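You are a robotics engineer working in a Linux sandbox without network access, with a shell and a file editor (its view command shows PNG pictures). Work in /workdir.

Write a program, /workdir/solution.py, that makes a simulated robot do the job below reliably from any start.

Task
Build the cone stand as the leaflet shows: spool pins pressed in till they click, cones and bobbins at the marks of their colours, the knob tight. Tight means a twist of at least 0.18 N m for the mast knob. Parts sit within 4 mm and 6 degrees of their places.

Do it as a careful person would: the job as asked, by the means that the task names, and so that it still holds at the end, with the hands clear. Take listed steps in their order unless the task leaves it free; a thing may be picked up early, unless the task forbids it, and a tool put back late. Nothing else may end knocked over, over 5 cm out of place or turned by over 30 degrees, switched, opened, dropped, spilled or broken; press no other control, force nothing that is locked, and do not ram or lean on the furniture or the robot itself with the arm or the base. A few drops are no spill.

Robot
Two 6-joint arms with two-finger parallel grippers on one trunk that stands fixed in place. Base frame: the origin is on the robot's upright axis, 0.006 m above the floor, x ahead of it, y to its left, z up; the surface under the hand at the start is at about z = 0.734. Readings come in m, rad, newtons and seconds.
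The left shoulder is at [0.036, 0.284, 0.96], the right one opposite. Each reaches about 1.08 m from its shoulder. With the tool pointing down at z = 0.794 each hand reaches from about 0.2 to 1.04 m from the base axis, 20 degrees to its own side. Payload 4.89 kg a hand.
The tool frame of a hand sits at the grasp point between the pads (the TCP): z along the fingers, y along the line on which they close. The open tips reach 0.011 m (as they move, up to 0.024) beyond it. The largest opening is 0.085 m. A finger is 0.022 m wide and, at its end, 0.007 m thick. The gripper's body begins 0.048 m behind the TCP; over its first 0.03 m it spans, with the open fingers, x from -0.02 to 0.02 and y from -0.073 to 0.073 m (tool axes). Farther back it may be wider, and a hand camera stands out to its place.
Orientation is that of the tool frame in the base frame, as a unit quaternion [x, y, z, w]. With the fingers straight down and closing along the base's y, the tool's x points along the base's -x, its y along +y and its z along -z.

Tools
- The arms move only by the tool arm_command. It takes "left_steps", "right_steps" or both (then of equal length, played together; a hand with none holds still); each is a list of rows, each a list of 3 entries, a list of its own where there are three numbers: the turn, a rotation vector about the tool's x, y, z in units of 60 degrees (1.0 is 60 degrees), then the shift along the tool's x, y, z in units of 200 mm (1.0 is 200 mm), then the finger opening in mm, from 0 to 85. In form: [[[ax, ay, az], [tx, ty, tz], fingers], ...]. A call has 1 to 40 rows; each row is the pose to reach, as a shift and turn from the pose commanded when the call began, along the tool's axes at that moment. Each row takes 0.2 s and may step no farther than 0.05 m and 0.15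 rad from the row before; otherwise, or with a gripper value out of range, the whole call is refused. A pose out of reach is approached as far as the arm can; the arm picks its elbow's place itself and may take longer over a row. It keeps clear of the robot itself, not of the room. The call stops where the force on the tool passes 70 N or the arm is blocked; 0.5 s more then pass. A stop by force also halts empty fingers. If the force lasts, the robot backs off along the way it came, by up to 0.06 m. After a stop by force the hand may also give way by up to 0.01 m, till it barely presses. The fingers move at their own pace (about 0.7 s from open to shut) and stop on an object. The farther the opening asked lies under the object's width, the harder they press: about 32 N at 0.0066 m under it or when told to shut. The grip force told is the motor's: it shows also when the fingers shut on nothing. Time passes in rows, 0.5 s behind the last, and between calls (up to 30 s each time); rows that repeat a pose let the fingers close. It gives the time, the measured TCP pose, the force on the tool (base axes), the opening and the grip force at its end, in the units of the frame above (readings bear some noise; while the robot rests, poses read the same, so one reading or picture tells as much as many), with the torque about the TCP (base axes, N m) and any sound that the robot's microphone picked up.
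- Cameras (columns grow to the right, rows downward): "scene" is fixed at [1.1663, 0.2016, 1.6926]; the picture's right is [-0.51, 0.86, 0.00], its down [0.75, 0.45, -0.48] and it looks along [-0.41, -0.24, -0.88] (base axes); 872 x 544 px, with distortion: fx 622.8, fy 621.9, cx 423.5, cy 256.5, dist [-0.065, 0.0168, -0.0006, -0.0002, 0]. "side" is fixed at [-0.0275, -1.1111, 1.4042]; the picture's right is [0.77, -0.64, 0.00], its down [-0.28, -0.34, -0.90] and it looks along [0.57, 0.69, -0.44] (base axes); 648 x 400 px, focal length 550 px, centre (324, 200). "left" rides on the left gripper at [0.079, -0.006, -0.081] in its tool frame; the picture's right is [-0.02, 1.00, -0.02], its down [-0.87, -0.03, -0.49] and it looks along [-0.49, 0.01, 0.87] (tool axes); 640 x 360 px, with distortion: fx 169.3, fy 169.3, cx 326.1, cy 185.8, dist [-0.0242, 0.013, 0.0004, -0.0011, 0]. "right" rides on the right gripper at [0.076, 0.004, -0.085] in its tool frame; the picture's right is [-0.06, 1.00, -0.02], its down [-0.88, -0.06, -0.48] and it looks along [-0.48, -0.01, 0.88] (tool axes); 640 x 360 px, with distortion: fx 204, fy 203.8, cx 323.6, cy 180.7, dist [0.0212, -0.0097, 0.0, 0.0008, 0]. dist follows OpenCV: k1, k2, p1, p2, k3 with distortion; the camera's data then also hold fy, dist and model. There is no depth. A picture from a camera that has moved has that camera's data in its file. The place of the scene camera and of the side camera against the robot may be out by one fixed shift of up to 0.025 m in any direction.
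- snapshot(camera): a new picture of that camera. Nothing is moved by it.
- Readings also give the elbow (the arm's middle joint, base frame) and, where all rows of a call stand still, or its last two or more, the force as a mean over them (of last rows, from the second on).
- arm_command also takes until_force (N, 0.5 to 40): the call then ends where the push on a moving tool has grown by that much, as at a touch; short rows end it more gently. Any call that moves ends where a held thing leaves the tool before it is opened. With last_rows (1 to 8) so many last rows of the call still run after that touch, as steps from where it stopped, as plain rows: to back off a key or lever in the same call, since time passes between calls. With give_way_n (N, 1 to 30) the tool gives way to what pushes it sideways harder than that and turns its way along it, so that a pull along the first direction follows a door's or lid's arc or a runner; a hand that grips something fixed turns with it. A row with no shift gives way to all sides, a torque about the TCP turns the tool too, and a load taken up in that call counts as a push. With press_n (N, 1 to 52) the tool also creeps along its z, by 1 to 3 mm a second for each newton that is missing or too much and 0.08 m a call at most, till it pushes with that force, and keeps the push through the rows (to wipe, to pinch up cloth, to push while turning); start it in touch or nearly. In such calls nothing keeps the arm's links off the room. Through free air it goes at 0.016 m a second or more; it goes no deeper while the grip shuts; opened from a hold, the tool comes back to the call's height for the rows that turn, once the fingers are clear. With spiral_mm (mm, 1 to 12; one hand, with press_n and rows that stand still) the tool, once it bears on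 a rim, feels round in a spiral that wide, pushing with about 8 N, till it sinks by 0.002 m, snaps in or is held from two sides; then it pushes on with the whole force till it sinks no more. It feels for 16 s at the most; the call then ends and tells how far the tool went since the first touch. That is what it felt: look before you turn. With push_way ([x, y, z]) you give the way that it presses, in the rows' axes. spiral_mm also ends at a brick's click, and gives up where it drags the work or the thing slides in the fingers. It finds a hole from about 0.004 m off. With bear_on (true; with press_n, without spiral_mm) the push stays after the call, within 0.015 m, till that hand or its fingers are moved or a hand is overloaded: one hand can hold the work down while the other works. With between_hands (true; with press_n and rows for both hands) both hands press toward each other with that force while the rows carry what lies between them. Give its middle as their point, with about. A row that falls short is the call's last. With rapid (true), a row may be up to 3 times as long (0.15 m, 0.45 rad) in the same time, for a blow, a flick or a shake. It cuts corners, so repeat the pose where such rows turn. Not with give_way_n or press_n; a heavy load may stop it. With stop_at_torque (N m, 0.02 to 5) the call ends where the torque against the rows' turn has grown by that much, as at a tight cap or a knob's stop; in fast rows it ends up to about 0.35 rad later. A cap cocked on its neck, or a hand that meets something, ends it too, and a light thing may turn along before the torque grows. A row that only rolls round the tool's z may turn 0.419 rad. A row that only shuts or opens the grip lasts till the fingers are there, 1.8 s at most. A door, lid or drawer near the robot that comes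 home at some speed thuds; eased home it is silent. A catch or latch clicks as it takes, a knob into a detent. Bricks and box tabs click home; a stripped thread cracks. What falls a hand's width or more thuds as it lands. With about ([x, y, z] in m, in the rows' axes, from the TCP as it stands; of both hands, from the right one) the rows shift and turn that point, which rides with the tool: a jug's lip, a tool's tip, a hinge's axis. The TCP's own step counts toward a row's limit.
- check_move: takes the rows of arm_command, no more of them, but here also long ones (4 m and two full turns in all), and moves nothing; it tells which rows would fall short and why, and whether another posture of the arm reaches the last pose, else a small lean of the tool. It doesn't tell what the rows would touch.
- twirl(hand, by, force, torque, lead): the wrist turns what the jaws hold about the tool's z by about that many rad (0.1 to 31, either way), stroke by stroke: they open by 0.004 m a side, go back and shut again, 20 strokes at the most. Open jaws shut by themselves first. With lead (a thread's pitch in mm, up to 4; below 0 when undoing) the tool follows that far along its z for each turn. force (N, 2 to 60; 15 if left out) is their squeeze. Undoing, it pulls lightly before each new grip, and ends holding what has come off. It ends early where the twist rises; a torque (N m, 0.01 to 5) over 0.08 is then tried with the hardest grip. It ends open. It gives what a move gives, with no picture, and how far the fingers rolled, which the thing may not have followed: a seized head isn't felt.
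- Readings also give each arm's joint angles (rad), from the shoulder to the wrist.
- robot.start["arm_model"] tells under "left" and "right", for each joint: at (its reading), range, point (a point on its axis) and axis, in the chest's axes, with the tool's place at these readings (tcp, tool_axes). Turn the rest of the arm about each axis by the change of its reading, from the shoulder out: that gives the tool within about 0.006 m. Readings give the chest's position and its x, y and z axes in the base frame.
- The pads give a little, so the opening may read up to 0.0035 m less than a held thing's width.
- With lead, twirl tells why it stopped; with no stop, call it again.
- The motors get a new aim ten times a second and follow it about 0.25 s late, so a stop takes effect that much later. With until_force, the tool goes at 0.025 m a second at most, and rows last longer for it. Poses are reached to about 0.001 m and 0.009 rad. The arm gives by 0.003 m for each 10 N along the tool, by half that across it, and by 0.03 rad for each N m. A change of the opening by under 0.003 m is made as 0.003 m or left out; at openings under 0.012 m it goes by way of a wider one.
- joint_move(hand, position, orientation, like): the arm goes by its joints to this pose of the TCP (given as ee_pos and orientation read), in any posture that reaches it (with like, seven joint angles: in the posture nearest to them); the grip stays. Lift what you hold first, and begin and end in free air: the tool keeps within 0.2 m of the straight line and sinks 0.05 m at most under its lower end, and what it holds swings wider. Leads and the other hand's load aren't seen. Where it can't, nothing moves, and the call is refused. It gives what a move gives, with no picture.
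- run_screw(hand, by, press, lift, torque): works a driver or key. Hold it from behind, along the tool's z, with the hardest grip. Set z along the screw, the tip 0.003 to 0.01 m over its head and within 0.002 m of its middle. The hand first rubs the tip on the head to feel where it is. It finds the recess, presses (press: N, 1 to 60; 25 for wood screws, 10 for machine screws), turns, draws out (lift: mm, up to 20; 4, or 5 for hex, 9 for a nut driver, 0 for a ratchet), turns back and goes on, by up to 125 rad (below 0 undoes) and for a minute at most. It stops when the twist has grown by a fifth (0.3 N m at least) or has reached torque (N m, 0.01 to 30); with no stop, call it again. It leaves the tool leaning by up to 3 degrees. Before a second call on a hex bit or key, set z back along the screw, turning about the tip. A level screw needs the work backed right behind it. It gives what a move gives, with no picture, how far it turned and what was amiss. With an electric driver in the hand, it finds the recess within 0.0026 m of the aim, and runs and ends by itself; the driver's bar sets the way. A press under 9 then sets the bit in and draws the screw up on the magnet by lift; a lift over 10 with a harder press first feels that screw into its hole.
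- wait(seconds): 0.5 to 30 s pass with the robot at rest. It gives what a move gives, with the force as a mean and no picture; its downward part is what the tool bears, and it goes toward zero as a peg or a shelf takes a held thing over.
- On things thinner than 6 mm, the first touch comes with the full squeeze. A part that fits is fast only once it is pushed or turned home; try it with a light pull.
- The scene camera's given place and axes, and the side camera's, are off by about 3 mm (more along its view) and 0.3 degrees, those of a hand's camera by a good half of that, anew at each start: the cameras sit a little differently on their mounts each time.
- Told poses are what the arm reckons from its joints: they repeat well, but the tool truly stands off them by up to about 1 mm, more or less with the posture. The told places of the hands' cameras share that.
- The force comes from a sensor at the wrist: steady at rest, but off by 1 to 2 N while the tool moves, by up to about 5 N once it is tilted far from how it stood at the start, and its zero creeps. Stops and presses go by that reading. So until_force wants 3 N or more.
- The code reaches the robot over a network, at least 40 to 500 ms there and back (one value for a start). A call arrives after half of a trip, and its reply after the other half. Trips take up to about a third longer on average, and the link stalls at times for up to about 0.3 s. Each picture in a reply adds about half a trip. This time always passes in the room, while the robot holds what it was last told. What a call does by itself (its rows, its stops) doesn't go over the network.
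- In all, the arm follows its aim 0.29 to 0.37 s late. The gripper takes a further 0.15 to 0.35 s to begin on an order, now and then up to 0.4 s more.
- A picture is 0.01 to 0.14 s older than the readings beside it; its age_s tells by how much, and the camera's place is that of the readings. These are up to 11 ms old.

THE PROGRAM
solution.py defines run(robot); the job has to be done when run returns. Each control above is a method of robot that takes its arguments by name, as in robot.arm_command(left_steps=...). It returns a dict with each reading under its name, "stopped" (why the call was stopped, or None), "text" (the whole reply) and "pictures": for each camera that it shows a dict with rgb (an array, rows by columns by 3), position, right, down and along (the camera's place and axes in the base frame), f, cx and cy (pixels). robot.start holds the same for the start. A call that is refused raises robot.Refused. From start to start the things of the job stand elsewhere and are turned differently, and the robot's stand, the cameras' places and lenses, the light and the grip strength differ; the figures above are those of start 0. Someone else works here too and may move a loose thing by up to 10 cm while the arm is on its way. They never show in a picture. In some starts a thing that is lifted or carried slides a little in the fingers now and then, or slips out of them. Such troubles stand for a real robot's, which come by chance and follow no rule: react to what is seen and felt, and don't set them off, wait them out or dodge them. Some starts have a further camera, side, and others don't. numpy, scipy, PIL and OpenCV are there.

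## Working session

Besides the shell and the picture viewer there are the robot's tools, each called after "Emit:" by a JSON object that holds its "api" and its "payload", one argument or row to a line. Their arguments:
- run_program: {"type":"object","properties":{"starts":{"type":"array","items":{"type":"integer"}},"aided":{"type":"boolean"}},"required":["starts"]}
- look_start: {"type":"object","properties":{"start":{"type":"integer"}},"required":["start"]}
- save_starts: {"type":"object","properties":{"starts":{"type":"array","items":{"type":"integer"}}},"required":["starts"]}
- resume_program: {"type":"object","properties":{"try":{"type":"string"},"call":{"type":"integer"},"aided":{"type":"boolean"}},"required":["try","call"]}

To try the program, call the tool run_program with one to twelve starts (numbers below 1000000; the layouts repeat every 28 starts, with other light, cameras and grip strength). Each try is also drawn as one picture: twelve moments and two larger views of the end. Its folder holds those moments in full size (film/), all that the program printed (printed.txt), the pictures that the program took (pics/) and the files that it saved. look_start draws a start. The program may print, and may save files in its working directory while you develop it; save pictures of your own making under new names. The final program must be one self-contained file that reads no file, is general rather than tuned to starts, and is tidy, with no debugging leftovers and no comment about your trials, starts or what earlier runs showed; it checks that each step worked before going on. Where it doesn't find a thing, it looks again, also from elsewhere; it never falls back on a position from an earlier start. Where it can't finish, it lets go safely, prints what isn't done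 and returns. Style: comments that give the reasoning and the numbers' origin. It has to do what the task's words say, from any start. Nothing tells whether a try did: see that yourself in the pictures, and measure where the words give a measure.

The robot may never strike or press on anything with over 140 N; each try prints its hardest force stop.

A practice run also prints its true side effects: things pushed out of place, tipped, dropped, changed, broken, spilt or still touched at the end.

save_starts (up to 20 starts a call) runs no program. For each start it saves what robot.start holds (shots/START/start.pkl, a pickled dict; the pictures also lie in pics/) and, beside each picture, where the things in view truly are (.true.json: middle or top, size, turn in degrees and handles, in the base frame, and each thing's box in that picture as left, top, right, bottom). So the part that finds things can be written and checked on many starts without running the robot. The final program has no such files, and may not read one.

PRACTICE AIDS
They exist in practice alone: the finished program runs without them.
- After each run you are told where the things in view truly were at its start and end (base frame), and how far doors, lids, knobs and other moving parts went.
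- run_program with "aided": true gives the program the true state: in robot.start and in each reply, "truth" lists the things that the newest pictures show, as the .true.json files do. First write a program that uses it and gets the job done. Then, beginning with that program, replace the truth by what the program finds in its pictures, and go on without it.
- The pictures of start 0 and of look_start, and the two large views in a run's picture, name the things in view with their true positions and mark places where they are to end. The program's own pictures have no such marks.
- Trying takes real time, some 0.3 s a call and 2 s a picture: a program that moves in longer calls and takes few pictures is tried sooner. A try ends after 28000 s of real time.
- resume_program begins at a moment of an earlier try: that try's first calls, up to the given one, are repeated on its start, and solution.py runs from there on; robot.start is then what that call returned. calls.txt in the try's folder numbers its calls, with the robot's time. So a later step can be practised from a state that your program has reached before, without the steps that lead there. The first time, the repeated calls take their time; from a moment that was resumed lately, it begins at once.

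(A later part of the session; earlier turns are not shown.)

View /workdir/runs/026_start220/film.png

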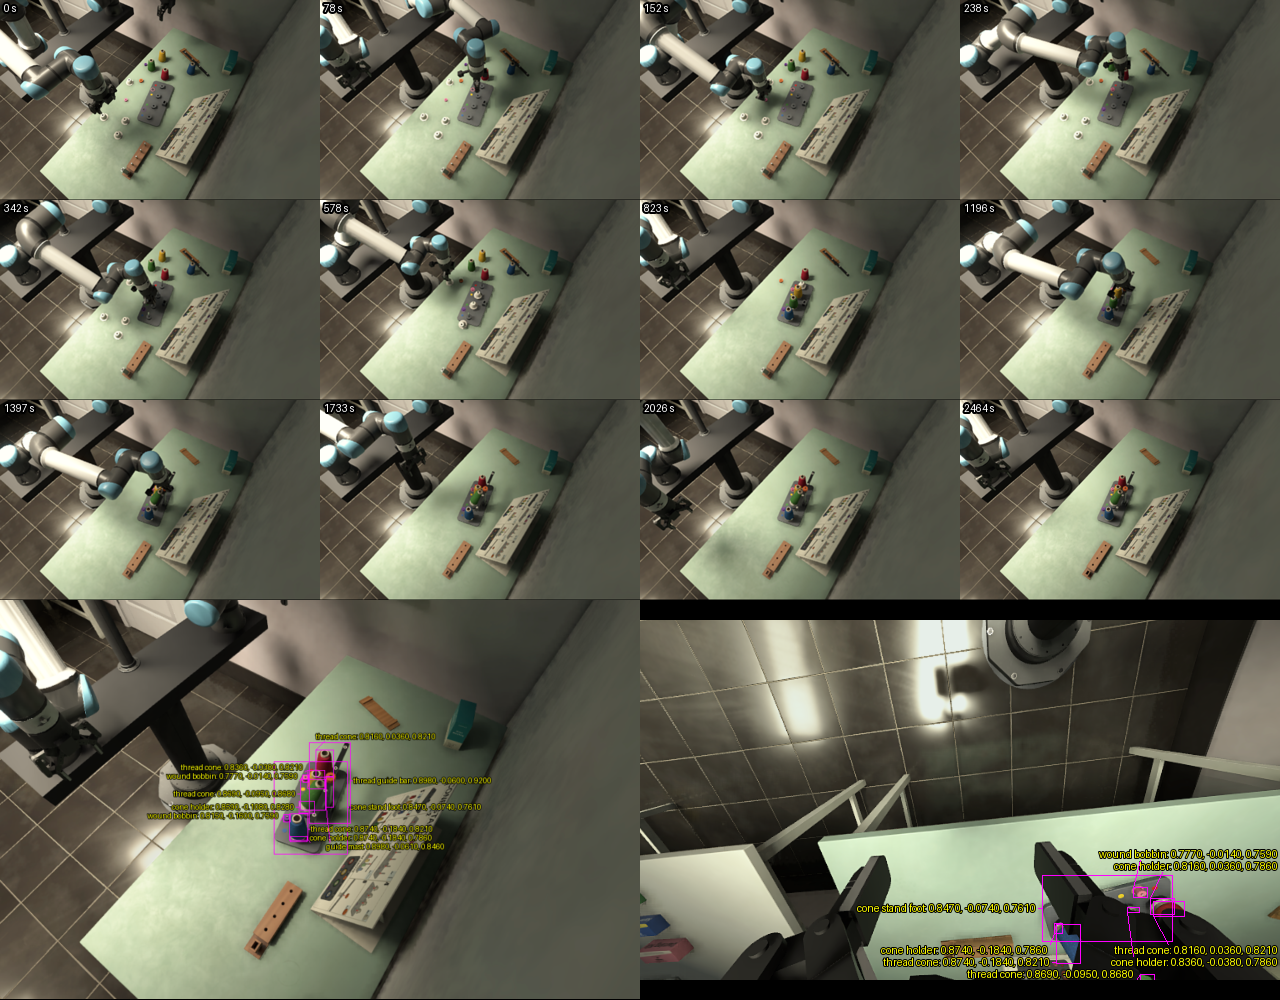

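```bash
cd /workdir && sed -n 1,380p dev/src/g_job.py
```

```text
# ---------------------------------------------------------------- choosing what to do

Move = namedtuple("Move", "cost arm part grip pose seat")


class Planner:
    """Decides which hand takes which part, by which grip, and where to."""

    # What setting a part down on the way costs, in the units of the grips' costs.
    STOPOVER = 2

    def __init__(self, scene, arms):
        self.scene, self.arms = scene, arms
        # The ground that the kit is laid out on is surely on the table.
        places = np.array([part.middle[:2] for part in scene.loose()])
        self.ground = np.array([places.min(0), places.max(0)])

    def pickups(self, part, grips):
        relief = Relief(self.scene, [part])
        return [stations(relief, arm, part, grips, part.frame) for arm in self.arms]

    def deliveries(self, part, grips, seat):
        """As pickups, for a part that is already in its seat, so that the fingers have room to let go."""
        scene, ghost = copy.copy(self.scene), Thing(part.kind, None, part.shape)
        ghost.frame, ghost.lost = seat.frame(), False
        scene.things = [ghost if thing is part else thing for thing in scene.things]
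        relief = Relief(scene, [ghost, seat.base])
        return [stations(relief, arm, part, grips, seat.frame(), seat.depth) for arm in self.arms]

    def best_move(self, part, grips, pickups, deliveries, seat):
        moves = []
        for arm, (fetch, poses), (bring, _) in zip(self.arms, pickups, deliveries):
            costs = fetch + bring + [grip.cost for grip in grips]
            moves.append(Move(costs.min(), arm, part, grips[costs.argmin()], poses[costs.argmin()], seat))
        return min(moves, key=lambda move: move.cost)

    def gaps(self, ignored):
        """A function that tells for points how far they are from all other things, seen from above."""
        relief = Relief(self.scene, ignored)
        gaps = Relief.CELL * ndimage.distance_transform_edt(relief.maps[1] <= self.scene.table + 0.5)
        return lambda points: gaps[tuple(np.moveaxis(relief.cells(points), -1, 0))]

    def free_spots(self, part, near, standing=True, lying=False):
        """Clear places on the table for a part, turned in several ways."""
        gaps, spots = self.gaps([part]), []
        grid = np.array([(x, y, 0) for x, y in itertools.product(*map(np.arange, *self.ground, (25, 25)))])
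        ways = [((0, 0), yaw) for yaw in range(0, PERIODS.get(part.kind, 1), 30) if standing]
        ways += [(angles, yaw) for angles in FALLEN[part.kind] for yaw in range(90, 271, 45) if lying and angles[0] < 180]
        for angles, yaw in ways:
            rest = frame(turn=yaw * DEG * UP) @ resting(part.shape, self.scene.table, *angles)
            outlines = grid[:, None] + apply(rest, part.shape.surface[::5])
            room = gaps(outlines).min(1)
            # A hand that leans far over wants much more room than an upright one.
            costs = norm(grid[:, :2] - near[:2], axis=1) - 3 * np.minimum(room, 120 if lying else 60)
            costs[(room < 8) | (outlines[..., 0].min(1) < self.ground[0, 0] - 40)] = np.inf
            for _ in range(2 if angles[0] or yaw else 4):
                if costs.min() < np.inf:
                    spots.append(Seat(part.kind, None, frame(grid[costs.argmin()]) @ rest))
                    costs[norm(grid - grid[costs.argmin()], axis=1) < 90] = np.inf
        return spots

    def choose(self, seats):
        """The next move towards filling these seats.

        The seat that is hardest to get at comes first, while its neighbours are empty; but a
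        fallen part goes before all others, as it may be in their way.
        """
        parts = [part for part in self.scene.loose() if any(seat.takes(part) for seat in seats)]
        fallen = [part for part in parts if not upright(part.frame)]
        for group in filter(None, (fallen, [part for part in parts if part not in fallen])):
            grips = grips_of(seats[0].kind, self.scene.scale, group is fallen)
            pickups = {part: self.pickups(part, grips) for part in group}
            deliveries = {seat: self.deliveries(next(filter(seat.takes, group)), grips, seat)
                          for seat in seats if any(map(seat.takes, group))}
            effort = [grip.cost for grip in grips]
            for seat in sorted(deliveries, key=lambda seat: -min((costs + effort).min() for costs, _ in deliveries[seat])):
                fitting = {part: pickups[part] for part in group if seat.takes(part)}
                moves = [self.best_move(part, grips, fitting[part], deliveries[seat], seat) for part in fitting]
                if min(move.cost for move in moves) > 2 * self.STOPOVER:
                    moves += self.detours(fitting, grips, deliveries[seat], group is fallen)
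                if min(move.cost for move in moves) < BLOCKED:
                    return min(moves, key=lambda move: move.cost)
        move = self.clearing_move([part.middle for part in parts] + [seat.frame()[:3, 3] for seat in seats])
        if not move:
            # They may not be where they seem to be, so they are looked for anew.
            for part in parts:
                self.scene.miss(part, np.r_[part.middle, 0, 0])
            raise Setback(f"no hand can get at the next {seats[0].kind} or its place")
        return move

    def detours(self, pickups, grips, deliveries, lying):
        """Moves that set a part down where it can be taken anew, also by the other hand, once or twice."""
        part = next(iter(pickups))
        # Both arms reach the front of the table between them. Pins and mast would not stand safely.
        spots = self.free_spots(part, np.array([self.ground[0, 0] + 80, 0]), part.kind not in POSTS, lying)
        stops = [self.deliveries(part, grips, spot) for spot in spots]

        def leg(start, end):
            return self.best_move(part, grips, start, end, None).cost + self.STOPOVER

        direct = [leg(stop, deliveries) for stop in stops]
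        onward = [min(own, *[leg(stop, other) + rest for other, rest in zip(stops, direct)]) for stop, own in zip(stops, direct)]
        return [move._replace(cost=move.cost + rest) for spot, stop, rest in zip(spots, stops, onward)
                for move in [self.best_move(each, grips, pickups[each], stop, spot) for each in pickups]]

    def clearing_move(self, places):
        """A move that takes the loose part nearest to one of these places out of the way, or None."""
        def distance(part):
            return min(norm((part.middle - place)[:2]) or np.inf for place in places)

        for part in sorted(self.scene.loose(), key=distance):
            if distance(part) < 130 and part.kind not in POSTS:
                grips = grips_of(part.kind, self.scene.scale, not upright(part.frame))
                pickups = self.pickups(part, grips)
                moves = [self.best_move(part, grips, pickups, self.deliveries(part, grips, spot), spot)
                         for spot in self.free_spots(part, part.middle)
                         if min(norm(spot.local[:2, 3] - place[:2]) for place in places) > 130]
                if moves and min(move.cost for move in moves) < BLOCKED:
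                    return min(moves, key=lambda move: move.cost)
        return None

    def foot_move(self):
        """A move that draws the foot nearer if no hand could hold the bar's hub over the mast, else None.

        It stays inside the 50 mm and 30 degrees by which a thing may be out of place.
        """
        foot, scale = self.scene.foot, self.scene.scale
        holds = np.array([frame(turn=spin * UP) @ grip.frame
                          for grip in grips_of("bar", scale) if grip.cost < 2 for spin in (0, np.pi)])
        head = frame(scale * np.r_[SOCKET, PLATE_TOP + MAST_SHOULDER + ENTRIES["bar"][0]] + HOVER * UP)

        def spare(pose):
            return max(arm.posture(tool_pose(pose @ head @ holds))[0].max() for arm in self.arms)

        if spare(foot.frame) > 12:
            return None
        gaps = self.gaps([foot] + [seat.part for seat in self.scene.seats])
        # The foot is too heavy to be twisted by its socket. It turns as a dragged plate does: by
        # the pull's lever times the way, over the square of its 100 mm radius of gyration.
        lever = foot.frame[:3, :3] @ head[:3, 3]
        goals = [(nudged(foot.frame, (*way, np.cross(lever, way)[2] / 100 ** 2)), size)
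                 for size in (20, 30, 42) for way in circle(size, 0)]
        rated = [(min(spare(goal), 35) - size / 10, goal) for goal, size in goals
                 if gaps(apply(goal, foot.shape.surface)).min() > 0]
        if not rated:
            return None
        seat, grips = Seat("foot", None, max(rated, key=lambda entry: entry[0])[1]), grips_of("foot", scale)
        pickups = self.pickups(foot, grips)
        move = self.best_move(foot, grips, pickups, pickups, seat)
        return move if move.cost < BLOCKED else None

    def holding_pose(self, arm, seat):
        """The best pose of the hand with its part in a seat, as the part sits in the fingers now, or None."""
        grip = arm.grip._replace(frame=inv(arm.held.local))
        costs, poses = stations(Relief(self.scene, [seat.base]), arm, arm.held, [grip], seat.frame(), seat.depth - 8)
        return poses[0] if costs[0] < BLOCKED else None


# ---------------------------------------------------------------- the job

def search_pattern(step):
    """Offsets along and across the pads that leave no gap of a step, the likeliest first.

    The pads centre a part between them, so it is more often off along them.
    """
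    i, j = np.mgrid[-6:7, -4:5].reshape(2, -1)
    offsets = step * np.c_[i + j % 2 / 2, 0.87 * j]
    return offsets[np.argsort(norm(offsets * (1, 1.5), axis=1), kind="stable")[1:45]]


class Twister:
    """Screws the knob down by strokes of one hand, and feels its twist at the wrist."""

    # The thread is M5, 0.8 mm a turn.
    LEAD = 0.8 / (2 * np.pi)
    STEP = 0.04
    # The task asks for 0.18 N m, and a reading is off by up to 0.03.
    TIGHT = 0.21

    def __init__(self, arm, grip, stroke, axis):
        self.arm, self.grip, self.axis = arm, grip, axis
        self.first, self.last = stroke[[0, -1], 3]
        self.stroke = np.array([raised(pose, self.LEAD * (pose[3] - self.last)) for pose in stroke])
        self.idle, self.proofs = None, 0
        # The pads slip over the knob's lobes from about 0.3 N m on.
        self.demand = 0.28

    def at(self, yaw):
        return np.array([np.interp(-yaw, -self.stroke[:, 3], column) for column in self.stroke.T])

    def swing(self, yaw, **options):
        self.arm.move([self.at(pose[3]) for pose in straight(self.arm.pose, self.at(yaw))] + [self.at(yaw)], **options)

    def gauge(self):
        """Reads the torque along the stroke with open fingers: where the hand leans, its zero wanders by 0.3 N m."""
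        yaws, torques = np.linspace(self.first, self.last, 11), []
        for yaw in yaws:
            self.swing(yaw)
            torques.append(self.arm.torque_about(self.axis))
        self.idle = np.polynomial.Polynomial.fit(yaws, torques, 3)

    def twist(self):
        return self.arm.torque_about(self.axis) - self.idle(self.arm.pose[3])

    def turn(self):
        """One stroke; gives the twist that ended it, or None.

        It runs freely till the torque rises, and goes on from there in small steps. Slipping pads meet
        a lobe every 0.8 rad, so 22 steps without a twist show that the knob still turns.
        """
        twists, patience = [0], 22 * self.proofs
        for _ in np.arange(self.last, self.first, self.STEP):
            if self.arm.pose[3] - self.STEP < self.last:
                break
            if not patience:
                self.swing(self.last, stop_at_torque=0.12)
                self.proofs, patience = 0, 7
                continue
            self.swing(self.arm.pose[3] - self.STEP, stop_at_torque=1)
            twists.append(self.twist())
            if min(twists[-2:]) > self.demand:
                return np.mean(twists[-2:])
            patience -= 1
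            if twists[-1] > 0.12:
                # The demand eases slowly, in case the grip is too weak for it.
                patience, self.demand = 22, max(self.demand - 0.001, self.TIGHT)
        return None

    def run_down(self):
        """True once two strokes in a row have ended on a twist that was gone when the fingers opened."""
        arm, turned = self.arm, 0.0
        self.gauge()
        # The knob has some 5 mm to go; 10 mm allow for strokes that slip.
        while self.proofs < 2 and turned < 10 / self.LEAD:
            self.swing(self.first)
            arm.fingers(0)
            if abs(arm.width - self.grip.width) > 4:
                break
            twist = self.turn()
            arm.fingers(self.grip.opening)
            self.proofs += twist is not None and twist - self.twist() > self.TIGHT
            turned += max(self.first - arm.pose[3], 1)
        arm.fingers(self.grip.opening)
        return self.proofs == 2


class Builder:
    """Carries out the leaflet's steps and checks each of them."""

    def __init__(self, robot):
        self.arms = [Arm(robot, "left"), Arm(robot, "right")]
        self.scene = Scene()
        self.planner = self.move = None
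        self.marks = {}
        # Each search of the whole table looks from other angles.
        self.search_yaws = itertools.cycle((0, 1, -1))
        self.jams = self.bumps = 0
        self.foot_drawn = self.inspected = False

    # ------------------------------------------------------------ getting about and looking

    def travel(self, arm, goal):
        """Takes a hand to a goal. Only one arm is ever out over the table."""
        for mover, aim in [(other, other.rest) for other in self.arms if other is not arm] + [(arm, goal)]:
            if mover is not arm and norm(mover.pose[:3] - aim[:3]) < 20:
                continue
            if not mover.held and mover.opening == 0 and mover.width > 3:
                # A step that broke off has left the fingers shut on something that is to stay.
                mover.fingers(min(round(mover.width) + 14, 85))
            try:
                if self.scene.things:
                    mover.move(route(Relief(self.scene), mover, aim))
                else:
                    above = raised(mover.pose, max(aim[2] - mover.pose[2], 0))
                    mover.move([*straight(mover.pose, above), *straight(above, aim), aim])
            except Bump:
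                self.scene.unsafe = max(self.scene.unsafe, mover.pose[2])
                raise

    def overview(self, yaw):
        """Pictures of the whole table from 280 mm up, well above the mast."""
        views = []
        for arm, tracks in zip(self.arms, ((400, 110), (-540, -200))):
            for y, row in zip(tracks, ((570, 720, 860), (860, 720, 570))):
                for x in row:
                    views.append(self.look_from(arm, arm.drawn_in(np.array([[x + 60 * abs(yaw), y, 1020.0, yaw, 0]]))[0]))
        return views

    def look_from(self, arm, pose):
        self.travel(arm, clear_above(Relief(self.scene), arm, pose) if arm.held else arm.unwound(pose))
        return arm.look(wide=True)

    def look_round(self, arm, target, angles, distance):
        """Pictures of a place from several (yaw, lean) in degrees, reckoned from the arm's own direction."""
        relief, bearing = Relief(self.scene), np.arctan2(*(target - arm.shoulder)[1::-1])
        return [self.look_from(arm, vantage(relief, arm, target, bearing + yaw * DEG, lean * DEG, distance))
                for yaw, lean in angles]

    def survey(self):
        """Finds what is tall, so that the hands can get close to the foot, and then the rest."""
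        scene, wide = self.scene, self.overview(next(self.search_yaws))
        scene.find_foot(wide)
        scene.take_stock(TALL_THINGS, wide)
        self.find_lost()
        self.study_foot(wide)
        scene.take_stock(LOW_THINGS, wide)
        self.find_lost()
        scene.widen()
        scene.remember(wide)
        self.planner = Planner(scene, self.arms)
        return True

    def study_foot(self, wide):
        """Calibrates the cameras on close pictures of the foot from all sides, and reads the colours of its marks."""
        scene = self.scene
        angles = (130, -25), (70, 0), (0, 15), (-70, -20), (-130, 0)
        views = wide + [view for arm in self.arms for view in self.look_round(arm, scene.foot.middle, angles, 230)]
        scene.calibrate(self.arms, views)
        self.marks = {"bobbin": scene.colours_of_marks(views, PEGS, 12.4, ("pink", "purple")),
                      "cone": scene.colours_of_marks(views, DOTS, 3, ("red", "yellow", "green", "blue"))}

    def inspect(self):
        """Checks the work so far in a new overview, and keeps it for later searches."""
        views = self.overview(0)
        self.scene.audit(views)
        self.scene.remember(views)
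        return True

    def find_lost(self):
        """Looks for lost things round their last places, then all over the table."""
        scene = self.scene

        def missing():
            return [thing for thing in scene.things if thing.lost and thing.kind in (*ENTRIES, "foot")]

        for thing in scene.things:
            if thing.lost and thing.local is not None:
                place = np.r_[thing.middle[:2], scene.table] if thing.airborne else thing.middle
                arm = min(self.arms, key=lambda arm: norm(place - arm.shoulder) + norm(place - arm.pose[:3]))
                views = self.look_round(arm, place, ((0, -16), (70, 8), (-70, 8)), 290)
                # The nearest of the earlier pictures are taken again, so that what has changed stands out.
                nearest = sorted(scene.earlier_views, key=lambda view: norm(view.eye - place) + 1000 * ~view.sees(place[None])[0])
                earlier = [view for view in scene.earlier_views if view in nearest[:7] and thing.kind in ENTRIES]
                views += [self.look_from(self.arms[view.side == "right"], tool_pose(view.tool)) for view in earlier]
                scene.find_lost(views, earlier, everywhere=False)
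        if missing():
            scene.find_lost(self.overview(next(self.search_yaws)), scene.earlier_views, everywhere=True)
        if missing():
            raise Setback(f"the {missing()[0]} is not to be seen")
        # What is only in the way goes on being avoided where it was last seen.
        for thing in scene.things:
            if thing.lost and thing.local is not None:
                thing.lost, thing.alarms = False, thing.alarms + 1

    def glance(self, arm):
        view = arm.look()
        self.scene.refresh(view)
        return view

    def insist_on_known(self):
        for thing in self.scene.things:
            if thing.lost and thing.local is not None:
                raise Setback(f"the {thing} is not where it was")

    # ------------------------------------------------------------ picking and placing

    def grasp(self, move):
        """Looks at the part from just above it, lowers the fingers round it by feel and shuts them."""
        arm, part, grip, planned = move.arm, move.part, move.grip, move.part.frame
        rise = headroom(part.shape, planned, move.pose, grip)
        arm.opening = min(arm.opening, grip.opening)
        self.travel(arm, raised(move.pose, rise))
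        arm.fingers(grip.opening)
        view = self.glance(arm)
        # A pin is best placed by its rack.
        anchor = part.parent or part
        seen = self.scene.sight(anchor, [view], 1.2)
        anchor.lost |= seen.merit < GONE and seen.share > 0.3 and anchor.alarms < 2
        self.insist_on_known()
        if seen.merit > FOUND and seen.share > 0.3:
```

```bash
cd /workdir && sed -n 381,700p dev/src/g_job.py
```

```text
            anchor.frame = seen.frame
        pose = arm.unwound(tool_pose(part.frame @ inv(planned) @ tool_frame(move.pose)))
        if arm.feel([raised(pose, rise - HOVER + 8)], pose, 7, 6):
            short = arm.pose[2] - pose[2]
            if short > 2.5:
                self.scene.miss(part, pose)
                arm.lift(rise - short)
                raise Setback(f"the fingers met something {short:.0f} mm short of the {part}")
            # A touch of the tips on the table in the last bit is no harm; they are eased off it.
            arm.feel([], raised(arm.pose, 0.8), 7, 1)
        arm.fingers(0)
        # The pads give, so the opening reads up to 3.5 mm under a held thing's width.
        if abs(arm.width - grip.width) > 4:
            width = arm.width
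            self.scene.miss(part, pose)
            arm.fingers(grip.opening)
            arm.lift(rise)
            raise Setback(f"the fingers shut to {width:.0f} mm on the {part}, not to {grip.width:.0f}")
        return pose, rise

    def pick(self, move):
        arm = move.arm
        pose, rise = self.grasp(move)
        # The pads centre and square the part; along them it stays where it was.
        off = frame(apply(inv(arm.frame), pose[:3]) * (1, 0, 1), (0, arm.pose[4] - pose[4], 0))
        move.part.attach(arm, arm.frame @ off @ inv(move.grip.frame))
        arm.held, arm.grip, self.move = move.part, move.grip, move._replace(pose=pose)
        arm.lift(rise)

    def check_grip(self, arm, view):
        """Sees whether the held part has sagged in the fingers.

        One picture can't tell a slide downward from one along the pads, so the likelier one is
        taken. Only the bar is long enough to show a swing. A bright pin shows too little; see sound_pin.
        """
        part = arm.held
        pivot = view.tool @ frame(pad_middle(arm.width))

        def sagged(values, _=None):
            return frame(-values[0] * UP) @ pivot @ frame((0, values[1], 0), (0, values[2], 0)) @ inv(pivot) @ part.frame

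        still, loose = (fit(part.shape, sagged, spread, [view], self.scene.blockers(part), play=0.05)
                        for spread in ((0.3, 0.3, 1e-4), (5, 0.3, 0.08 if part.kind == "bar" else 1e-4)))
        if part.kind != "pin" and loose.score > max(still.score + 0.15, GONE) and loose.values[0] > -2:
            part.frame = sagged(loose.values)

    def place(self, arm, seat):
        part, scene = arm.held, self.scene
        holding = self.planner.holding_pose(arm, seat)
        if holding is None:
            raise Jam(f"the {part} cannot be brought to its place as it is held")
        turned = inv(seat.frame()) @ tool_frame(holding) @ part.local
        turn = min(symmetries(part.shape, part.kind), key=lambda each: norm((each - turned)[:3, :3]))
        entry = apply(inv(turn), (0, 0, 0))
        shift = np.zeros(3)

        def aim(rise):
            goal = seat.frame(rise) @ turn @ inv(part.local)
            return shifted(arm.unwound(tool_pose(goal, apply(part.local, entry))), shift)

        self.travel(arm, aim(seat.depth + HOVER))
        view = self.glance(arm)
        self.check_grip(arm, view)
        self.insist_on_known()
        # The arm stands up to 1 mm off its told pose; a good view of the foot from here shows by how much.
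        seen = scene.sight(scene.foot, [view], 0.4)
        if seat.base and seen.merit > FOUND and seen.share > 0.4:
            shift = (seen.frame @ inv(scene.foot.frame) @ seat.frame() - seat.frame())[:3, 3]
        pinning = seat.base and part.kind == "pin"
        if pinning:
            self.sound_pin(arm, aim(seat.depth))
        arm.clicked = False
        self.thread_in(arm, seat, aim)
        # From here on the seat keeps the part, even if the pads lose it.
        arm.held = None
        if pinning and not arm.clicked:
            # Harder than this, a pin only slides through the pads.
            arm.press(aim(0)[2], 24)
        seat.fill(part)
        if pinning and arm.clicked:
            seat.clinch()
        arm.fingers(arm.grip.opening)
        arm.lift(headroom(part.shape, part.frame, arm.pose, arm.grip))
        if seat.base:
            self.confirm(seat, self.glance(arm))

    @staticmethod
    def sound_pin(arm, rim):
        """Feels how far a pin has slid in the fingers, by setting it on the boss's top 10 mm beside the hole.

        Its catch is only 11 mm under the rim, so a pin that has sagged would be taken to have missed the hole.
        """
        beside = shifted(rim, 10 * unit((arm.shoulder - rim[:3]) * (1, 1, 0)))
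        if not arm.feel([raised(beside, HOVER - 6)], raised(beside, -14), 5, 1.5):
            arm.lift(14 + HOVER)
            raise Jam("the pin does not meet its boss")
        arm.held.frame = frame((rim[2] - arm.pose[2]) * UP) @ arm.held.frame
        arm.lift(6)

    @staticmethod
    def thread_in(arm, seat, aim):
        """Lowers the held part into its seat by feel; where it stops short, it hops a little aside and tries again."""
        part, home = arm.held, aim(0)
        # Short rows keep a touch light, as the arm runs on for 0.3 s after it.
        pace = max((seat.depth + 16) / 28, 1.2)
        ahead, across = circle(1, 0, count=4)[:2] @ frame(turn=home[3] * UP)[:3, :3].T
        level, centre, dodge, pattern = np.inf, np.zeros(3), np.zeros(3), []
        stops = [aim(seat.depth + 6)]
        while arm.feel(stops, shifted(aim(-10), dodge), 5, pace):
            gap = arm.pose[2] - home[2]
            if gap < seat.threaded:
                return
            if gap < level - 4:
                # The first rim, or a lower one, as the bar meets first the mast's stud and then its tenon.
                level, centre, pattern = gap, dodge, list(search_pattern(ENTRIES[part.kind][2]))
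            if not (pattern and seat.base):
                break
            stops = [shifted(aim(level + 3), dodge)]
            dodge = centre + pattern.pop(0) @ (ahead, across)
            stops.append(shifted(aim(level + 3), dodge))
        gap = arm.pose[2] - home[2]
        arm.lift(seat.depth + HOVER - gap)
        raise Jam(f"the {part} does not get home; it ends {gap:.0f} mm above its seat")

    def press_pin(self, seat):
        """Presses a pin that rests on its catch from above, with the tips of the shut fingers."""
        top = apply(seat.frame(), seat.part.shape.height * UP)
        arm, home = thumb_pose(Relief(self.scene, [seat.part]), self.arms, top)
        self.travel(arm, raised(home, seat.proud + HOVER))
        arm.fingers(0)
        arm.clicked = False
        if arm.feel([], raised(home, -2), 5, 1.5):
            arm.press(home[2], 40)
        arm.lift(home[2] + seat.proud + HOVER - arm.pose[2])
        if not arm.clicked:
            raise seat.lose("does not click")
        seat.clinch()

    def confirm(self, seat, view):
        """Checks in a picture that a part is in its seat, and gives its height above home.

        The bright pins and mast show too little from above; the click and the feel tell for them.
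        """
        seen = self.scene.sight(seat.part, [view], (0.4, 0.4, 3, 0.01, 0.005, 0.005))
        if seat.kind not in POSTS and not (seen.merit > GONE and seat.holds(seen.frame)):
            raise seat.lose("is not to be seen in its seat")
        return (seen.frame - seat.frame())[2, 3]

    def set_down(self, arm):
        """Stands the held part on a free spot of the table, or else puts it back."""
        spots = self.planner.free_spots(arm.held, arm.pose, arm.held.kind not in POSTS)
        for spot in [spot for spot in spots if self.planner.holding_pose(arm, spot) is not None][:1]:
            with contextlib.suppress(Jam):
                self.place(arm, spot)
        if arm.held:
            self.put_back(arm)

    def put_back(self, arm):
        """Lowers the held part where it was taken, till it bears on something, and lets go."""
        part, pose = arm.held, self.move.pose
        self.travel(arm, raised(pose, 2 * HOVER))
        arm.feel([], raised(pose, -10), 5, 2)
        arm.held, part.lost = None, True
        part.attach(None, part.frame)
        self.scene.miss(part, pose)
        arm.fingers(arm.grip.opening)
        arm.lift(headroom(part.shape, part.frame, arm.pose, arm.grip))

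    # ------------------------------------------------------------ the leaflet's steps

    def seats_for(self, kind):
        scene = self.scene

        def seat(base, offset, colour=None):
            return Seat(kind, base, frame(scene.scale * np.array(offset)), scene.scale, colour)

        pins, masts = ([each.part for each in scene.seats if each.kind == post] for post in POSTS)
        if kind == "bobbin":
            return [seat(scene.foot, (*at, PLATE_TOP), colour) for at, colour in zip(PEGS, self.marks[kind])]
        if kind == "pin":
            return [seat(scene.foot, (*at, PLATE_TOP)) for at in BOSSES]
        if kind == "holder":
            return [seat(pin, (0, 0, BOSS_TOP - PLATE_TOP)) for pin in pins]
        if kind == "cone":
            return [seat(pin, (0, 0, BOSS_TOP + 4 - PLATE_TOP), colour) for pin, colour in zip(pins, self.marks[kind])]
        if kind == "mast":
            return [seat(scene.foot, (*SOCKET, PLATE_TOP))]
        return [seat(masts[0], (0, 0, MAST_SHOULDER + 12 * (kind == "knob")))]

    def advance(self):
        """Brings one part to its seat, or nearer to it. True once no seat is empty."""
        self.find_lost()
        for seat, part in itertools.product(self.scene.seats, self.scene.loose()):
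            # What has fallen into its seat stays there. Only the fingers can tell for the faint pins and
            # mast, and for a bobbin, whose empty mark looks much like it; these are put in anew.
            if not seat.part and seat.takes(part) and seat.holds(part.frame) and part.kind not in ("bobbin", *POSTS):
                seat.fill(part)
        for seat in self.scene.seats:
            if seat.kind == "pin" and seat.part and seat.proud:
                self.press_pin(seat)
        if self.scene.suspect:
            for arm in self.arms:
                if arm.held:
                    self.set_down(arm)
            self.inspect()
        empty = [seat for seat in self.scene.seats if not seat.part]
        if not empty:
            return True
        if not any(arm.held for arm in self.arms):
            self.jams = 0
            # What has left its seat is put back before the leaflet's later steps go on.
            self.pick(self.planner.choose([seat for seat in empty if seat.kind == empty[0].kind]))
        try:
            self.place(self.move.arm, self.move.seat)
        except Jam:
            # After a second jam the part is taken anew, as it or its seat may be otherwise than is believed.
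            self.jams += 1
            self.scene.suspect |= self.jams > 1
            raise
        return False

    def draw_foot_near(self):
        """Slides the foot by its socket where the mast would otherwise stand out of reach."""
        self.find_lost()
        move = None if self.foot_drawn else self.planner.foot_move()
        if move:
            arm, foot = move.arm, move.part
            pose, rise = self.grasp(move)
            goal = tool_pose(move.seat.frame() @ inv(foot.frame) @ tool_frame(pose))
            goal[3] = pose[3] + wrap(goal[3] - pose[3])
            foot.frame, foot.lost, self.foot_drawn = move.seat.frame(), True, True
            arm.move(np.linspace(pose, goal, 20))
            arm.fingers(move.grip.opening)
            arm.lift(rise)
        return True

    def tighten(self):
        """Screws the knob down; True if it is felt to be tight and seen to be down on the bar."""
        scene, seat = self.scene, self.scene.seats[-1]
        relief = Relief(scene, [each.part for each in scene.seats[-3:]])
        # The pads stay 2.5 mm higher than on the table, so that they never rub on the bar.
        arm, grip, stroke = knob_stroke(relief, self.arms, grips_of("knob", scene.scale), seat.frame(2.5))
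        middle = stroke[len(stroke) // 2]
        self.travel(arm, raised(middle, 20 + HOVER))
        arm.fingers(grip.opening)
        self.confirm(seat, self.glance(arm))
        self.insist_on_known()
        blocked = arm.feel([raised(middle, 25)], middle, 7, 5)
        tight = not blocked and Twister(arm, grip, stroke, seat.frame()[:3, 3]).run_down()
        arm.lift(20 + HOVER)
        seat.part.frame = seat.frame(0 if tight else seat.proud / 2)
        if self.confirm(seat, self.glance(arm)) > 3 or not tight:
            raise Setback("the knob does not get tight")
        seat.clinch()
        return True

    def keep_at(self, step, tries):
        """Repeats a step till it is done; after a setback the next try begins with a new look."""
        reason = "the step does not come to an end"
        for _ in range(tries):
            try:
                if step():
                    return
            except Setback as setback:
                reason = str(setback)
                print("Setback:", reason)
                if isinstance(setback, Bump):
                    # All things are checked before the next try. What two such checks miss is not pushed against again.
                    self.scene.suspect, self.bumps = True, self.bumps + 1
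                    if self.bumps > 2:
                        break
        raise Setback(reason)

    def build(self):
        self.keep_at(self.survey, 3)
        for kind in ENTRIES:
            # The foot is drawn near while it is light, and once the holders are out of its way.
            if kind == "cone":
                self.keep_at(self.draw_foot_near, 3)
            # The cones are checked while no bar is over them; the new pictures also show up a mast or bar that falls.
            if kind == "mast":
                self.keep_at(lambda: self.advance() and self.inspect(), 10)
            seats = self.seats_for(kind)
            self.scene.seats += seats
            self.keep_at(self.advance, 8 + 3 * len(seats))
        self.keep_at(lambda: self.advance() and self.tighten(), 8)
        self.keep_at(lambda: self.advance() and self.inspect(), 10)
        self.inspected = True

    def withdraw(self):
        """Puts back whatever is still held and takes both hands away from the table."""
        for arm in self.arms:
            if arm.held:
                self.put_back(arm)
        self.travel(self.arms[0], self.arms[0].rest)
        return True

    def undone(self):
        seats = {seat.part: seat for seat in self.scene.seats}
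        parts = [thing for thing in self.scene.things if thing.kind in ENTRIES]
        if not self.planner:
            return ["no part placed"]
        return [f"{part} not {'driven home' if part in seats else 'placed'}"
                for part in parts if part not in seats or seats[part].proud] + ["no last check"] * (not self.inspected)


def run(robot):
    builder = Builder(robot)
    for stage in (builder.build, lambda: builder.keep_at(builder.withdraw, 3)):
        try:
            stage()
        except Exception as trouble:
            # Whatever has ended the work, the hands still have to let go and get clear.
            print("Stopped:", repr(trouble))
    print("Not done: " + ", ".join(builder.undone()) if builder.undone() else "The cone stand is built.")
```

```bash
cd /workdir && cat dev/src/f_plan.py
```

```text
# ---------------------------------------------------------------- grips and paths

BLOCKED = 100.0


class Relief:
    """Height maps of all that stands on the table, widened by several margins.

    Hands come and go straight up and down, so whatever is above the map is clear all the way.
    """

    CELL = 2
    LOW, SIZE = np.array([100, -1100]), (700, 1100)

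    def __init__(self, scene, meant=()):
        """The things that are meant to be close to the hand count only with the tightest margin."""
        self.table, self.failures, self.unsafe = scene.table, scene.failures, scene.unsafe
        standing = [thing for thing in scene.things if thing.local is not None]
        others = self.tops([thing for thing in standing if thing not in meant])
        others[:, self.cells(np.array([0, scene.fence]))[1]:] = 2000
        self.bare = np.maximum(others, self.tops([thing for thing in standing if thing in meant]))
        self.maps = [self.widened(self.bare, 4), self.widened(others, 10), self.widened(others, 20)]
        coarse = self.bare.reshape(self.SIZE[0] // 5, 5, -1, 5).max((1, 3))
        self.arm_maps = [self.domed(coarse, Limb.GIRTH + margin) for margin in (8, 30)]

    def tops(self, things):
        heights = np.full(self.SIZE, self.table, np.float32)
        for solid in [solid for thing in things for solid in thing.room(self.table)]:
            low, high = (np.clip(self.cells(extreme), 0, self.SIZE)
                         for extreme in (solid.corners.min(0), solid.corners.max(0) + self.CELL))
            window = np.s_[low[0]:high[0], low[1]:high[1]]
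            places = self.LOW + self.CELL * np.moveaxis(np.mgrid[window], 0, -1)
            slope = solid.planes[:, 2] + 1e-9
            crossing = -(places @ solid.planes[:, :2].T + solid.planes[:, 3]) / slope
            top, bottom = crossing[..., slope > 0].min(-1), crossing[..., slope < 0].max(-1)
            heights[window] = np.maximum(heights[window], np.where(top >= bottom, top, 0))
        return heights

    def widened(self, heights, margin):
        size = 2 * margin // self.CELL + 1
        return cv2.dilate(heights, cv2.getStructuringElement(cv2.MORPH_ELLIPSE, (size, size)))

    def domed(self, heights, radius):
        """How low the middle of a ball may come."""
        steps = 5 * self.CELL * np.arange(-9, 10)
        room = radius ** 2 - steps[:, None] ** 2 - steps ** 2
        return ndimage.grey_dilation(heights, footprint=room > 0, structure=np.sqrt(np.maximum(room, 0)))

    def cells(self, points):
        return ((points[..., :2] - self.LOW) / self.CELL + 0.5).astype(int)

    def room(self, points, maps):
        """For each map and each row of points, by how much the lowest point clears the map."""
        i, j = np.moveaxis(self.cells(points) // (self.SIZE[0] // len(maps[0])), -1, 0)
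        index = np.ravel_multi_index((i, j), maps[0].shape, mode="clip")
        return np.array([(points[..., 2] - heights.ravel()[index]).min(-1) for heights in maps]).T

    def arm_cost(self, arm, poses):
        return (self.room(arm.bones(poses), self.arm_maps) < 0) @ (BLOCKED, 0.6)

    def grip_cost(self, arm, poses, grip):
        """The pads may come within a millimetre of what is under them, and at a pinch brush past what is beside them.

        The rest of the hand wants more room.
        """
        pads, rest = (carried(poses, points) for points in arm.hand_points(grip.opening, round(grip.width)))
        close = self.room(rest, self.maps) < (3, 9, 18)
        blocked = close[:, 0] | (self.room(pads, [self.bare])[:, 0] < 0.8)
        close |= self.room(pads, self.maps) < (0.8, -8, -16)
        change = poses[:, None] - self.failures[:, :5]
        repeats = ((norm(change[..., :3], axis=2) < 25) & (abs(wrap(change[..., 3], np.pi)) < 0.5)).sum(1)
        return BLOCKED * blocked + close @ (8, 1.2, 0.3) + self.arm_cost(arm, poses) + 1.5 * repeats

    def travel_cost(self, arm, poses):
        opening = round(arm.width if arm.held else arm.opening)
        load = [apply(arm.held.local, arm.held.shape.surface)] if arm.held else []
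        points = carried(poses, np.vstack([*arm.hand_points(opening, opening), *load]))
        lowest = points[..., 2].min(1)
        # A co-worker may have put a cone in the way of a hand that has not looked yet, so it had better pass higher.
        low = 0.1 * (lowest < self.table + 125) * (not load) + (lowest < self.unsafe)
        return (self.room(points, self.maps) < (3, 10, 20)) @ (BLOCKED, 4, 1) + self.arm_cost(arm, poses) + low


def route(relief, arm, goal):
    """The poses that take a hand up, across and down to a goal, at the lowest height that is well clear."""
    start, options = arm.pose, []
    for height in np.arange(max(start[2], goal[2]), max(start[2], goal[2], 1150) + 1, 30):
        corners = [start, raised(start, height - start[2]), raised(goal, height - goal[2]), goal]
        legs = [arm.drawn_in(straight(a, b, 30 if index != 1 else 12)) for index, (a, b) in enumerate(zip(corners, corners[1:]))]
        costs = [relief.travel_cost(arm, leg) for leg in legs]
        # Straight above its ends the way is as clear as they are.
        for cost, leg, end in zip(costs[::2], legs[::2], (start, goal)):
            cost[norm(leg[:, :2] - end[:2], axis=1) < 1] = 0
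        options.append((np.concatenate(costs).sum() + height / 300, corners))
        if np.concatenate(costs).sum() == 0:
            break
    cost, corners = min(options, key=lambda option: option[0])
    if cost > BLOCKED:
        raise Setback(f"there is no clear way for the {arm.side} hand")
    if arm.held:
        # A part is carried low as far as the way is clear, since from higher up it would bounce and roll away.
        way, rise = straight(start, raised(goal, start[2] - goal[2]), 12), corners[1][2] - start[2]
        costs = sum(relief.travel_cost(arm, arm.drawn_in(raised(way, by))) for by in np.arange(0, rise + 1, 30))
        for climb in way[np.cumsum(costs) == 0][-2:-1]:
            corners[1:2] = climb, raised(climb, rise)
    poses = []
    for a, b in zip(corners, corners[1:]):
        if abs(b - a).max() > 0.01:
            # The arm follows 0.3 s late; a pause at each corner keeps it from cutting across.
            poses += [*straight(a, b, 34), b]
    return arm.drawn_in(np.array(poses or [goal]))


Grip = namedtuple("Grip", "frame width opening cost")
# For each kind: the heights of the pads' lowest corner on the part, the best first; the largest
# lean in degrees; and where along or round the part the pads may sit, as (x, y, turn in degrees).
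GRIP_CHOICES = {
    "bobbin": ((2,), 36, [(x, 0, 0) for x in (0, -5, 5)]),
    "knob": ((2,), 36, [(x, 0, 0) for x in (0, -5, 5)]),
    "pin": ((45, 35, 54), 60, [(0, 0, 0)]),
    "holder": ((9, 13, 19), 48, [(0, 0, 0)]),
    "cone": ((62, 70, 52), 48, [(0, 0, 0)]),
    "mast": ((125, 105, 140), 60, [(0, 0, 0), (0, 0, 90)]),
    "bar": ((2, 4.5), 42, [(x, 0, 0) for x in (0, -60, 60, -100, 100)]),
    "foot": ((20,), 36, [(*SOCKET, 0), (*SOCKET, 90)]),
}
# Where the pads' middle may sit on a lying part, as (x, z, cost); the costly sites serve to get it out into the open.
# On a wheel the tips have to reach past its middle, or they squeeze it out.
LYING_SITES = {
    "bobbin": [(0, 10, 0)],
    "knob": [(0, 12, 0)],
    "pin": [(0, 50, 0), (0, 60, 0), (0, 69, 0)],
    "holder": [(0, 24, 0), (0, 28, 0), (0, 34, 0)],
    "cone": [(0, 67, 0), (0, 77, 0), (0, 85, 0), (0, 35, 3)],
    "mast": [(0, 120, 0), (0, 140, 0), (0, 155, 0), (0, 80, 3), (0, 30, 5)],
    "bar": [(0, 6, 0), (-60, 6, 5), (60, 6, 5)],
}
# The part's axis crosses the pads this far behind their tips.
PAD_DEPTH = 10
# A hand waits this far above a part or a seat's mouth while it looks.
HOVER = 24


def pad_drop(lean):
    """How far the pads' lowest corner is below the point at which they hold a part; they are 22 mm wide."""
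    return 11 * abs(np.sin(lean)) + PAD_DEPTH * np.cos(lean)


def pad_middle(width):
    return (tip_length(width) - PAD_DEPTH) * UP


@lru_cache(maxsize=None)
def grips_of(kind, scale, fallen=False):
    """The ways to hold a part, each with the tool's frame in the part's."""
    heights, largest, sites = GRIP_CHOICES[kind]
    shape, holds, grips = shapes_of(kind, scale)[0], [], []
    for (rank, height), lean, (x, y, turn) in itertools.product(enumerate(heights), range(-largest, largest + 1, 6), sites):
        # Upright and central grips are the surest. A lean that lowers the camera also spoils its view.
        holds.append((tool_frame(np.array([x * scale, y * scale, height * scale + pad_drop(lean * DEG), turn * DEG, lean * DEG])),
                      3 * (lean / largest) ** 2 + max(lean, 0) / 100 + 0.15 * rank + abs(x) / 10))
    # A lying part is taken with a lean one way and stood up with a lean the other way. The pads go as low
    # as they can, or a little less where the part is seen too deep in what it lies on.
    rests = [resting(shape, 0, *angles) for angles in FALLEN[kind]] if fallen else []
    for rest, lean in itertools.product(rests, range(-72, 49, 8)):
        # A wheel on its rim can also be got out of a corner by its two faces.
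        for (along, level, toll), turn in itertools.product(LYING_SITES[kind], (0, 180, 90) if kind in WHEELS else (0, 180)):
            x, y, z = apply(rest, (along * scale, 0, level * scale)) * ((0, 0, 1) if turn == 90 else 1)
            for rank, height in enumerate(sorted({max(z, gap + pad_drop(lean * DEG)) for gap in (1.1, 2.6)})):
                hold = inv(rest) @ tool_frame(np.array([x, y, height, turn * DEG, lean * DEG]))
                holds.append((hold, toll + 2 * rank + (lean / 60) ** 2 + min((tool_pose(hold)[4] / (60 * DEG)) ** 2, 2)))
    for hold, cost in holds:
        x, y, z = apply(inv(hold), shape.surface).T
        beyond = np.max([abs(x) - 11, z - PAD_DEPTH, PAD_DEPTH - 37 - z], 0)
        least, width, most = (2 * abs(y[beyond < margin]).max(initial=3.9 * scale) for margin in (-2, 0, 2))
        # Pads that only graze a wider part, such as a holder's flange, give no sure grip.
        if most - least < 5:
            grips.append(Grip(hold @ frame(-pad_middle(width)), width, 2 * round(width / 2) + 14, cost))
    return grips


def symmetries(shape, kind):
    """The turns of a part that change nothing; bobbins, knob and pins are also the same at both ends."""
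    spins = [frame(turn=spin * DEG * UP) for spin in range(0, 360, PERIODS.get(kind, 15))]
    flip = frame(shape.height * UP, (0, np.pi, 0))
    return np.array(spins + [flip @ spin for spin in spins if kind in (*WHEELS, "pin")])


def tips_level(pose, grip):
    """The height of the pads' lowest corner."""
    return apply(tool_frame(pose), pad_middle(grip.width))[2] - pad_drop(pose[4])


def headroom(shape, place, pose, grip):
    """The rise that takes the finger tips from a grip to HOVER above the part's top."""
    return apply(place, shape.corners)[:, 2].max() - tips_level(pose, grip) + HOVER


def stations(relief, arm, part, grips, place, depth=0.0):
    """For each grip, the cost and the hand's pose of the best way to hold a part at a place and rise above it."""
    places = place @ symmetries(part.shape, part.kind)
    costs, best = np.full(len(grips), 2 * BLOCKED), np.zeros((len(grips), 5))
    for index, grip in enumerate(grips):
        frames = places @ grip.frame
        # The fingers point downward and close along a level line; they square a part that is askew by up to 20 degrees.
        askew = np.where(frames[:, 2, 2] < -0.2, abs(frames[:, 2, 1]), 1)
        poses = arm.unwound(tool_pose(frames[askew < np.clip(askew.min() + 0.02, 0.2, 0.35)], pad_middle(grip.width)))
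        if len(poses):
            if part.kind in WHEELS and upright(place):
                # The tips reach up to 5 mm under a wheel that was taken off its rim, so it is let go that much higher.
                poses = raised(poses, max(place[2, 3] + 1.5 - tips_level(poses[0], grip), 0))
            rise = max(headroom(part.shape, place, poses[0], grip), depth + HOVER)
            poses = poses[arm.reaches(poses) & arm.reaches(raised(poses, rise))]
        if len(poses):
            spare, roll, _ = arm.posture(raised(poses, rise))
            cost = relief.grip_cost(arm, poses, grip) + np.maximum(30 - spare, 0) / 40 + 0.05 * abs(roll)
            costs[index], best[index] = cost.min(), poses[cost.argmin()]
    return costs, best


def knob_stroke(relief, arms, grips, place):
    """The arm, grip and poses of the best stroke that turns the knob clockwise, seen from above.

    Where the knob is too far for an upright hand, the hand leans and swings round the knob's axis.
    """
    step, options = 7 * DEG, []
    spins = np.array([frame(turn=spin * UP) for spin in np.arange(0, 2 * np.pi, step)])
    for arm, grip in itertools.product(arms, grips):
        poses = arm.unwound(tool_pose(place @ spins @ grip.frame))
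        poses = poses[np.argsort(-poses[:, 3])]
        good = arm.reaches(raised(poses, 10), 15) & (relief.grip_cost(arm, poses, grip) < 1)
        for span, in ndimage.find_objects(ndimage.label(good)[0]):
            # Each stroke that a revolution takes counts as much as a lean of 20 degrees.
            options.append((2 * np.pi / (np.ptp(poses[span, 3]) + 1e-3) + grip.cost, arm, grip, poses[span]))
    if not options or min(option[0] for option in options) > 15:
        raise Setback("no hand can turn the knob")
    return min(options, key=lambda option: option[0])[1:]


def thumb_pose(relief, arms, point):
    """The arm and pose, as upright as its reach allows, that put the shut fingers' tips on a point."""
    poses = np.array([(*point, yaw * DEG, lean * DEG) for yaw in range(0, 360, 15) for lean in range(-40, 41, 4)])
    poses[:, :3] -= tip_length(0) * tool_axes(poses)[..., 2]
    options = []
    for arm in arms:
        own = arm.unwound(poses)
        # The room is checked 12 mm higher, where a leaning tip's low corner clears what it is to press.
        costs = relief.grip_cost(arm, raised(own, 12), Grip(None, 0, 0, 0)) + BLOCKED * ~arm.reaches(raised(own, HOVER))
        costs += 10 * abs(own[:, 4]) + 0.05 * abs(own[:, 3] - arm.pose[3]) + norm(point - arm.pose[:3]) / 1000
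        options.append((costs.min(), arm, own[costs.argmin()]))
    if min(option[0] for option in options) > BLOCKED:
        raise Setback("no hand can press the pin from above")
    return min(options, key=lambda option: option[0])[1:]


def clear_above(relief, arm, pose):
    """The lowest pose over this one, or else further from the wall, that is clear and within reach."""
    poses = [shifted(pose, (0, -aside, rise)) for aside in range(0, 400, 80) for rise in range(0, 240, 20)]
    poses = arm.unwound(arm.drawn_in(np.array(poses)))
    return poses[np.argmin(np.floor(relief.travel_cost(arm, poses)) + 2 * BLOCKED * ~arm.reaches(poses, 0))]


def vantage(relief, arm, target, yaw, lean, distance):
    """A clear pose from which the camera looks at a target past the finger tips."""
    pose = np.r_[target, yaw, lean]
    sight = np.array([-np.sin(16 * DEG), 0, np.cos(16 * DEG)])
    pose[:3] -= tool_axes(pose) @ (arm.mount[:3, 3] + distance * sight)
    return clear_above(relief, arm, pose)
```

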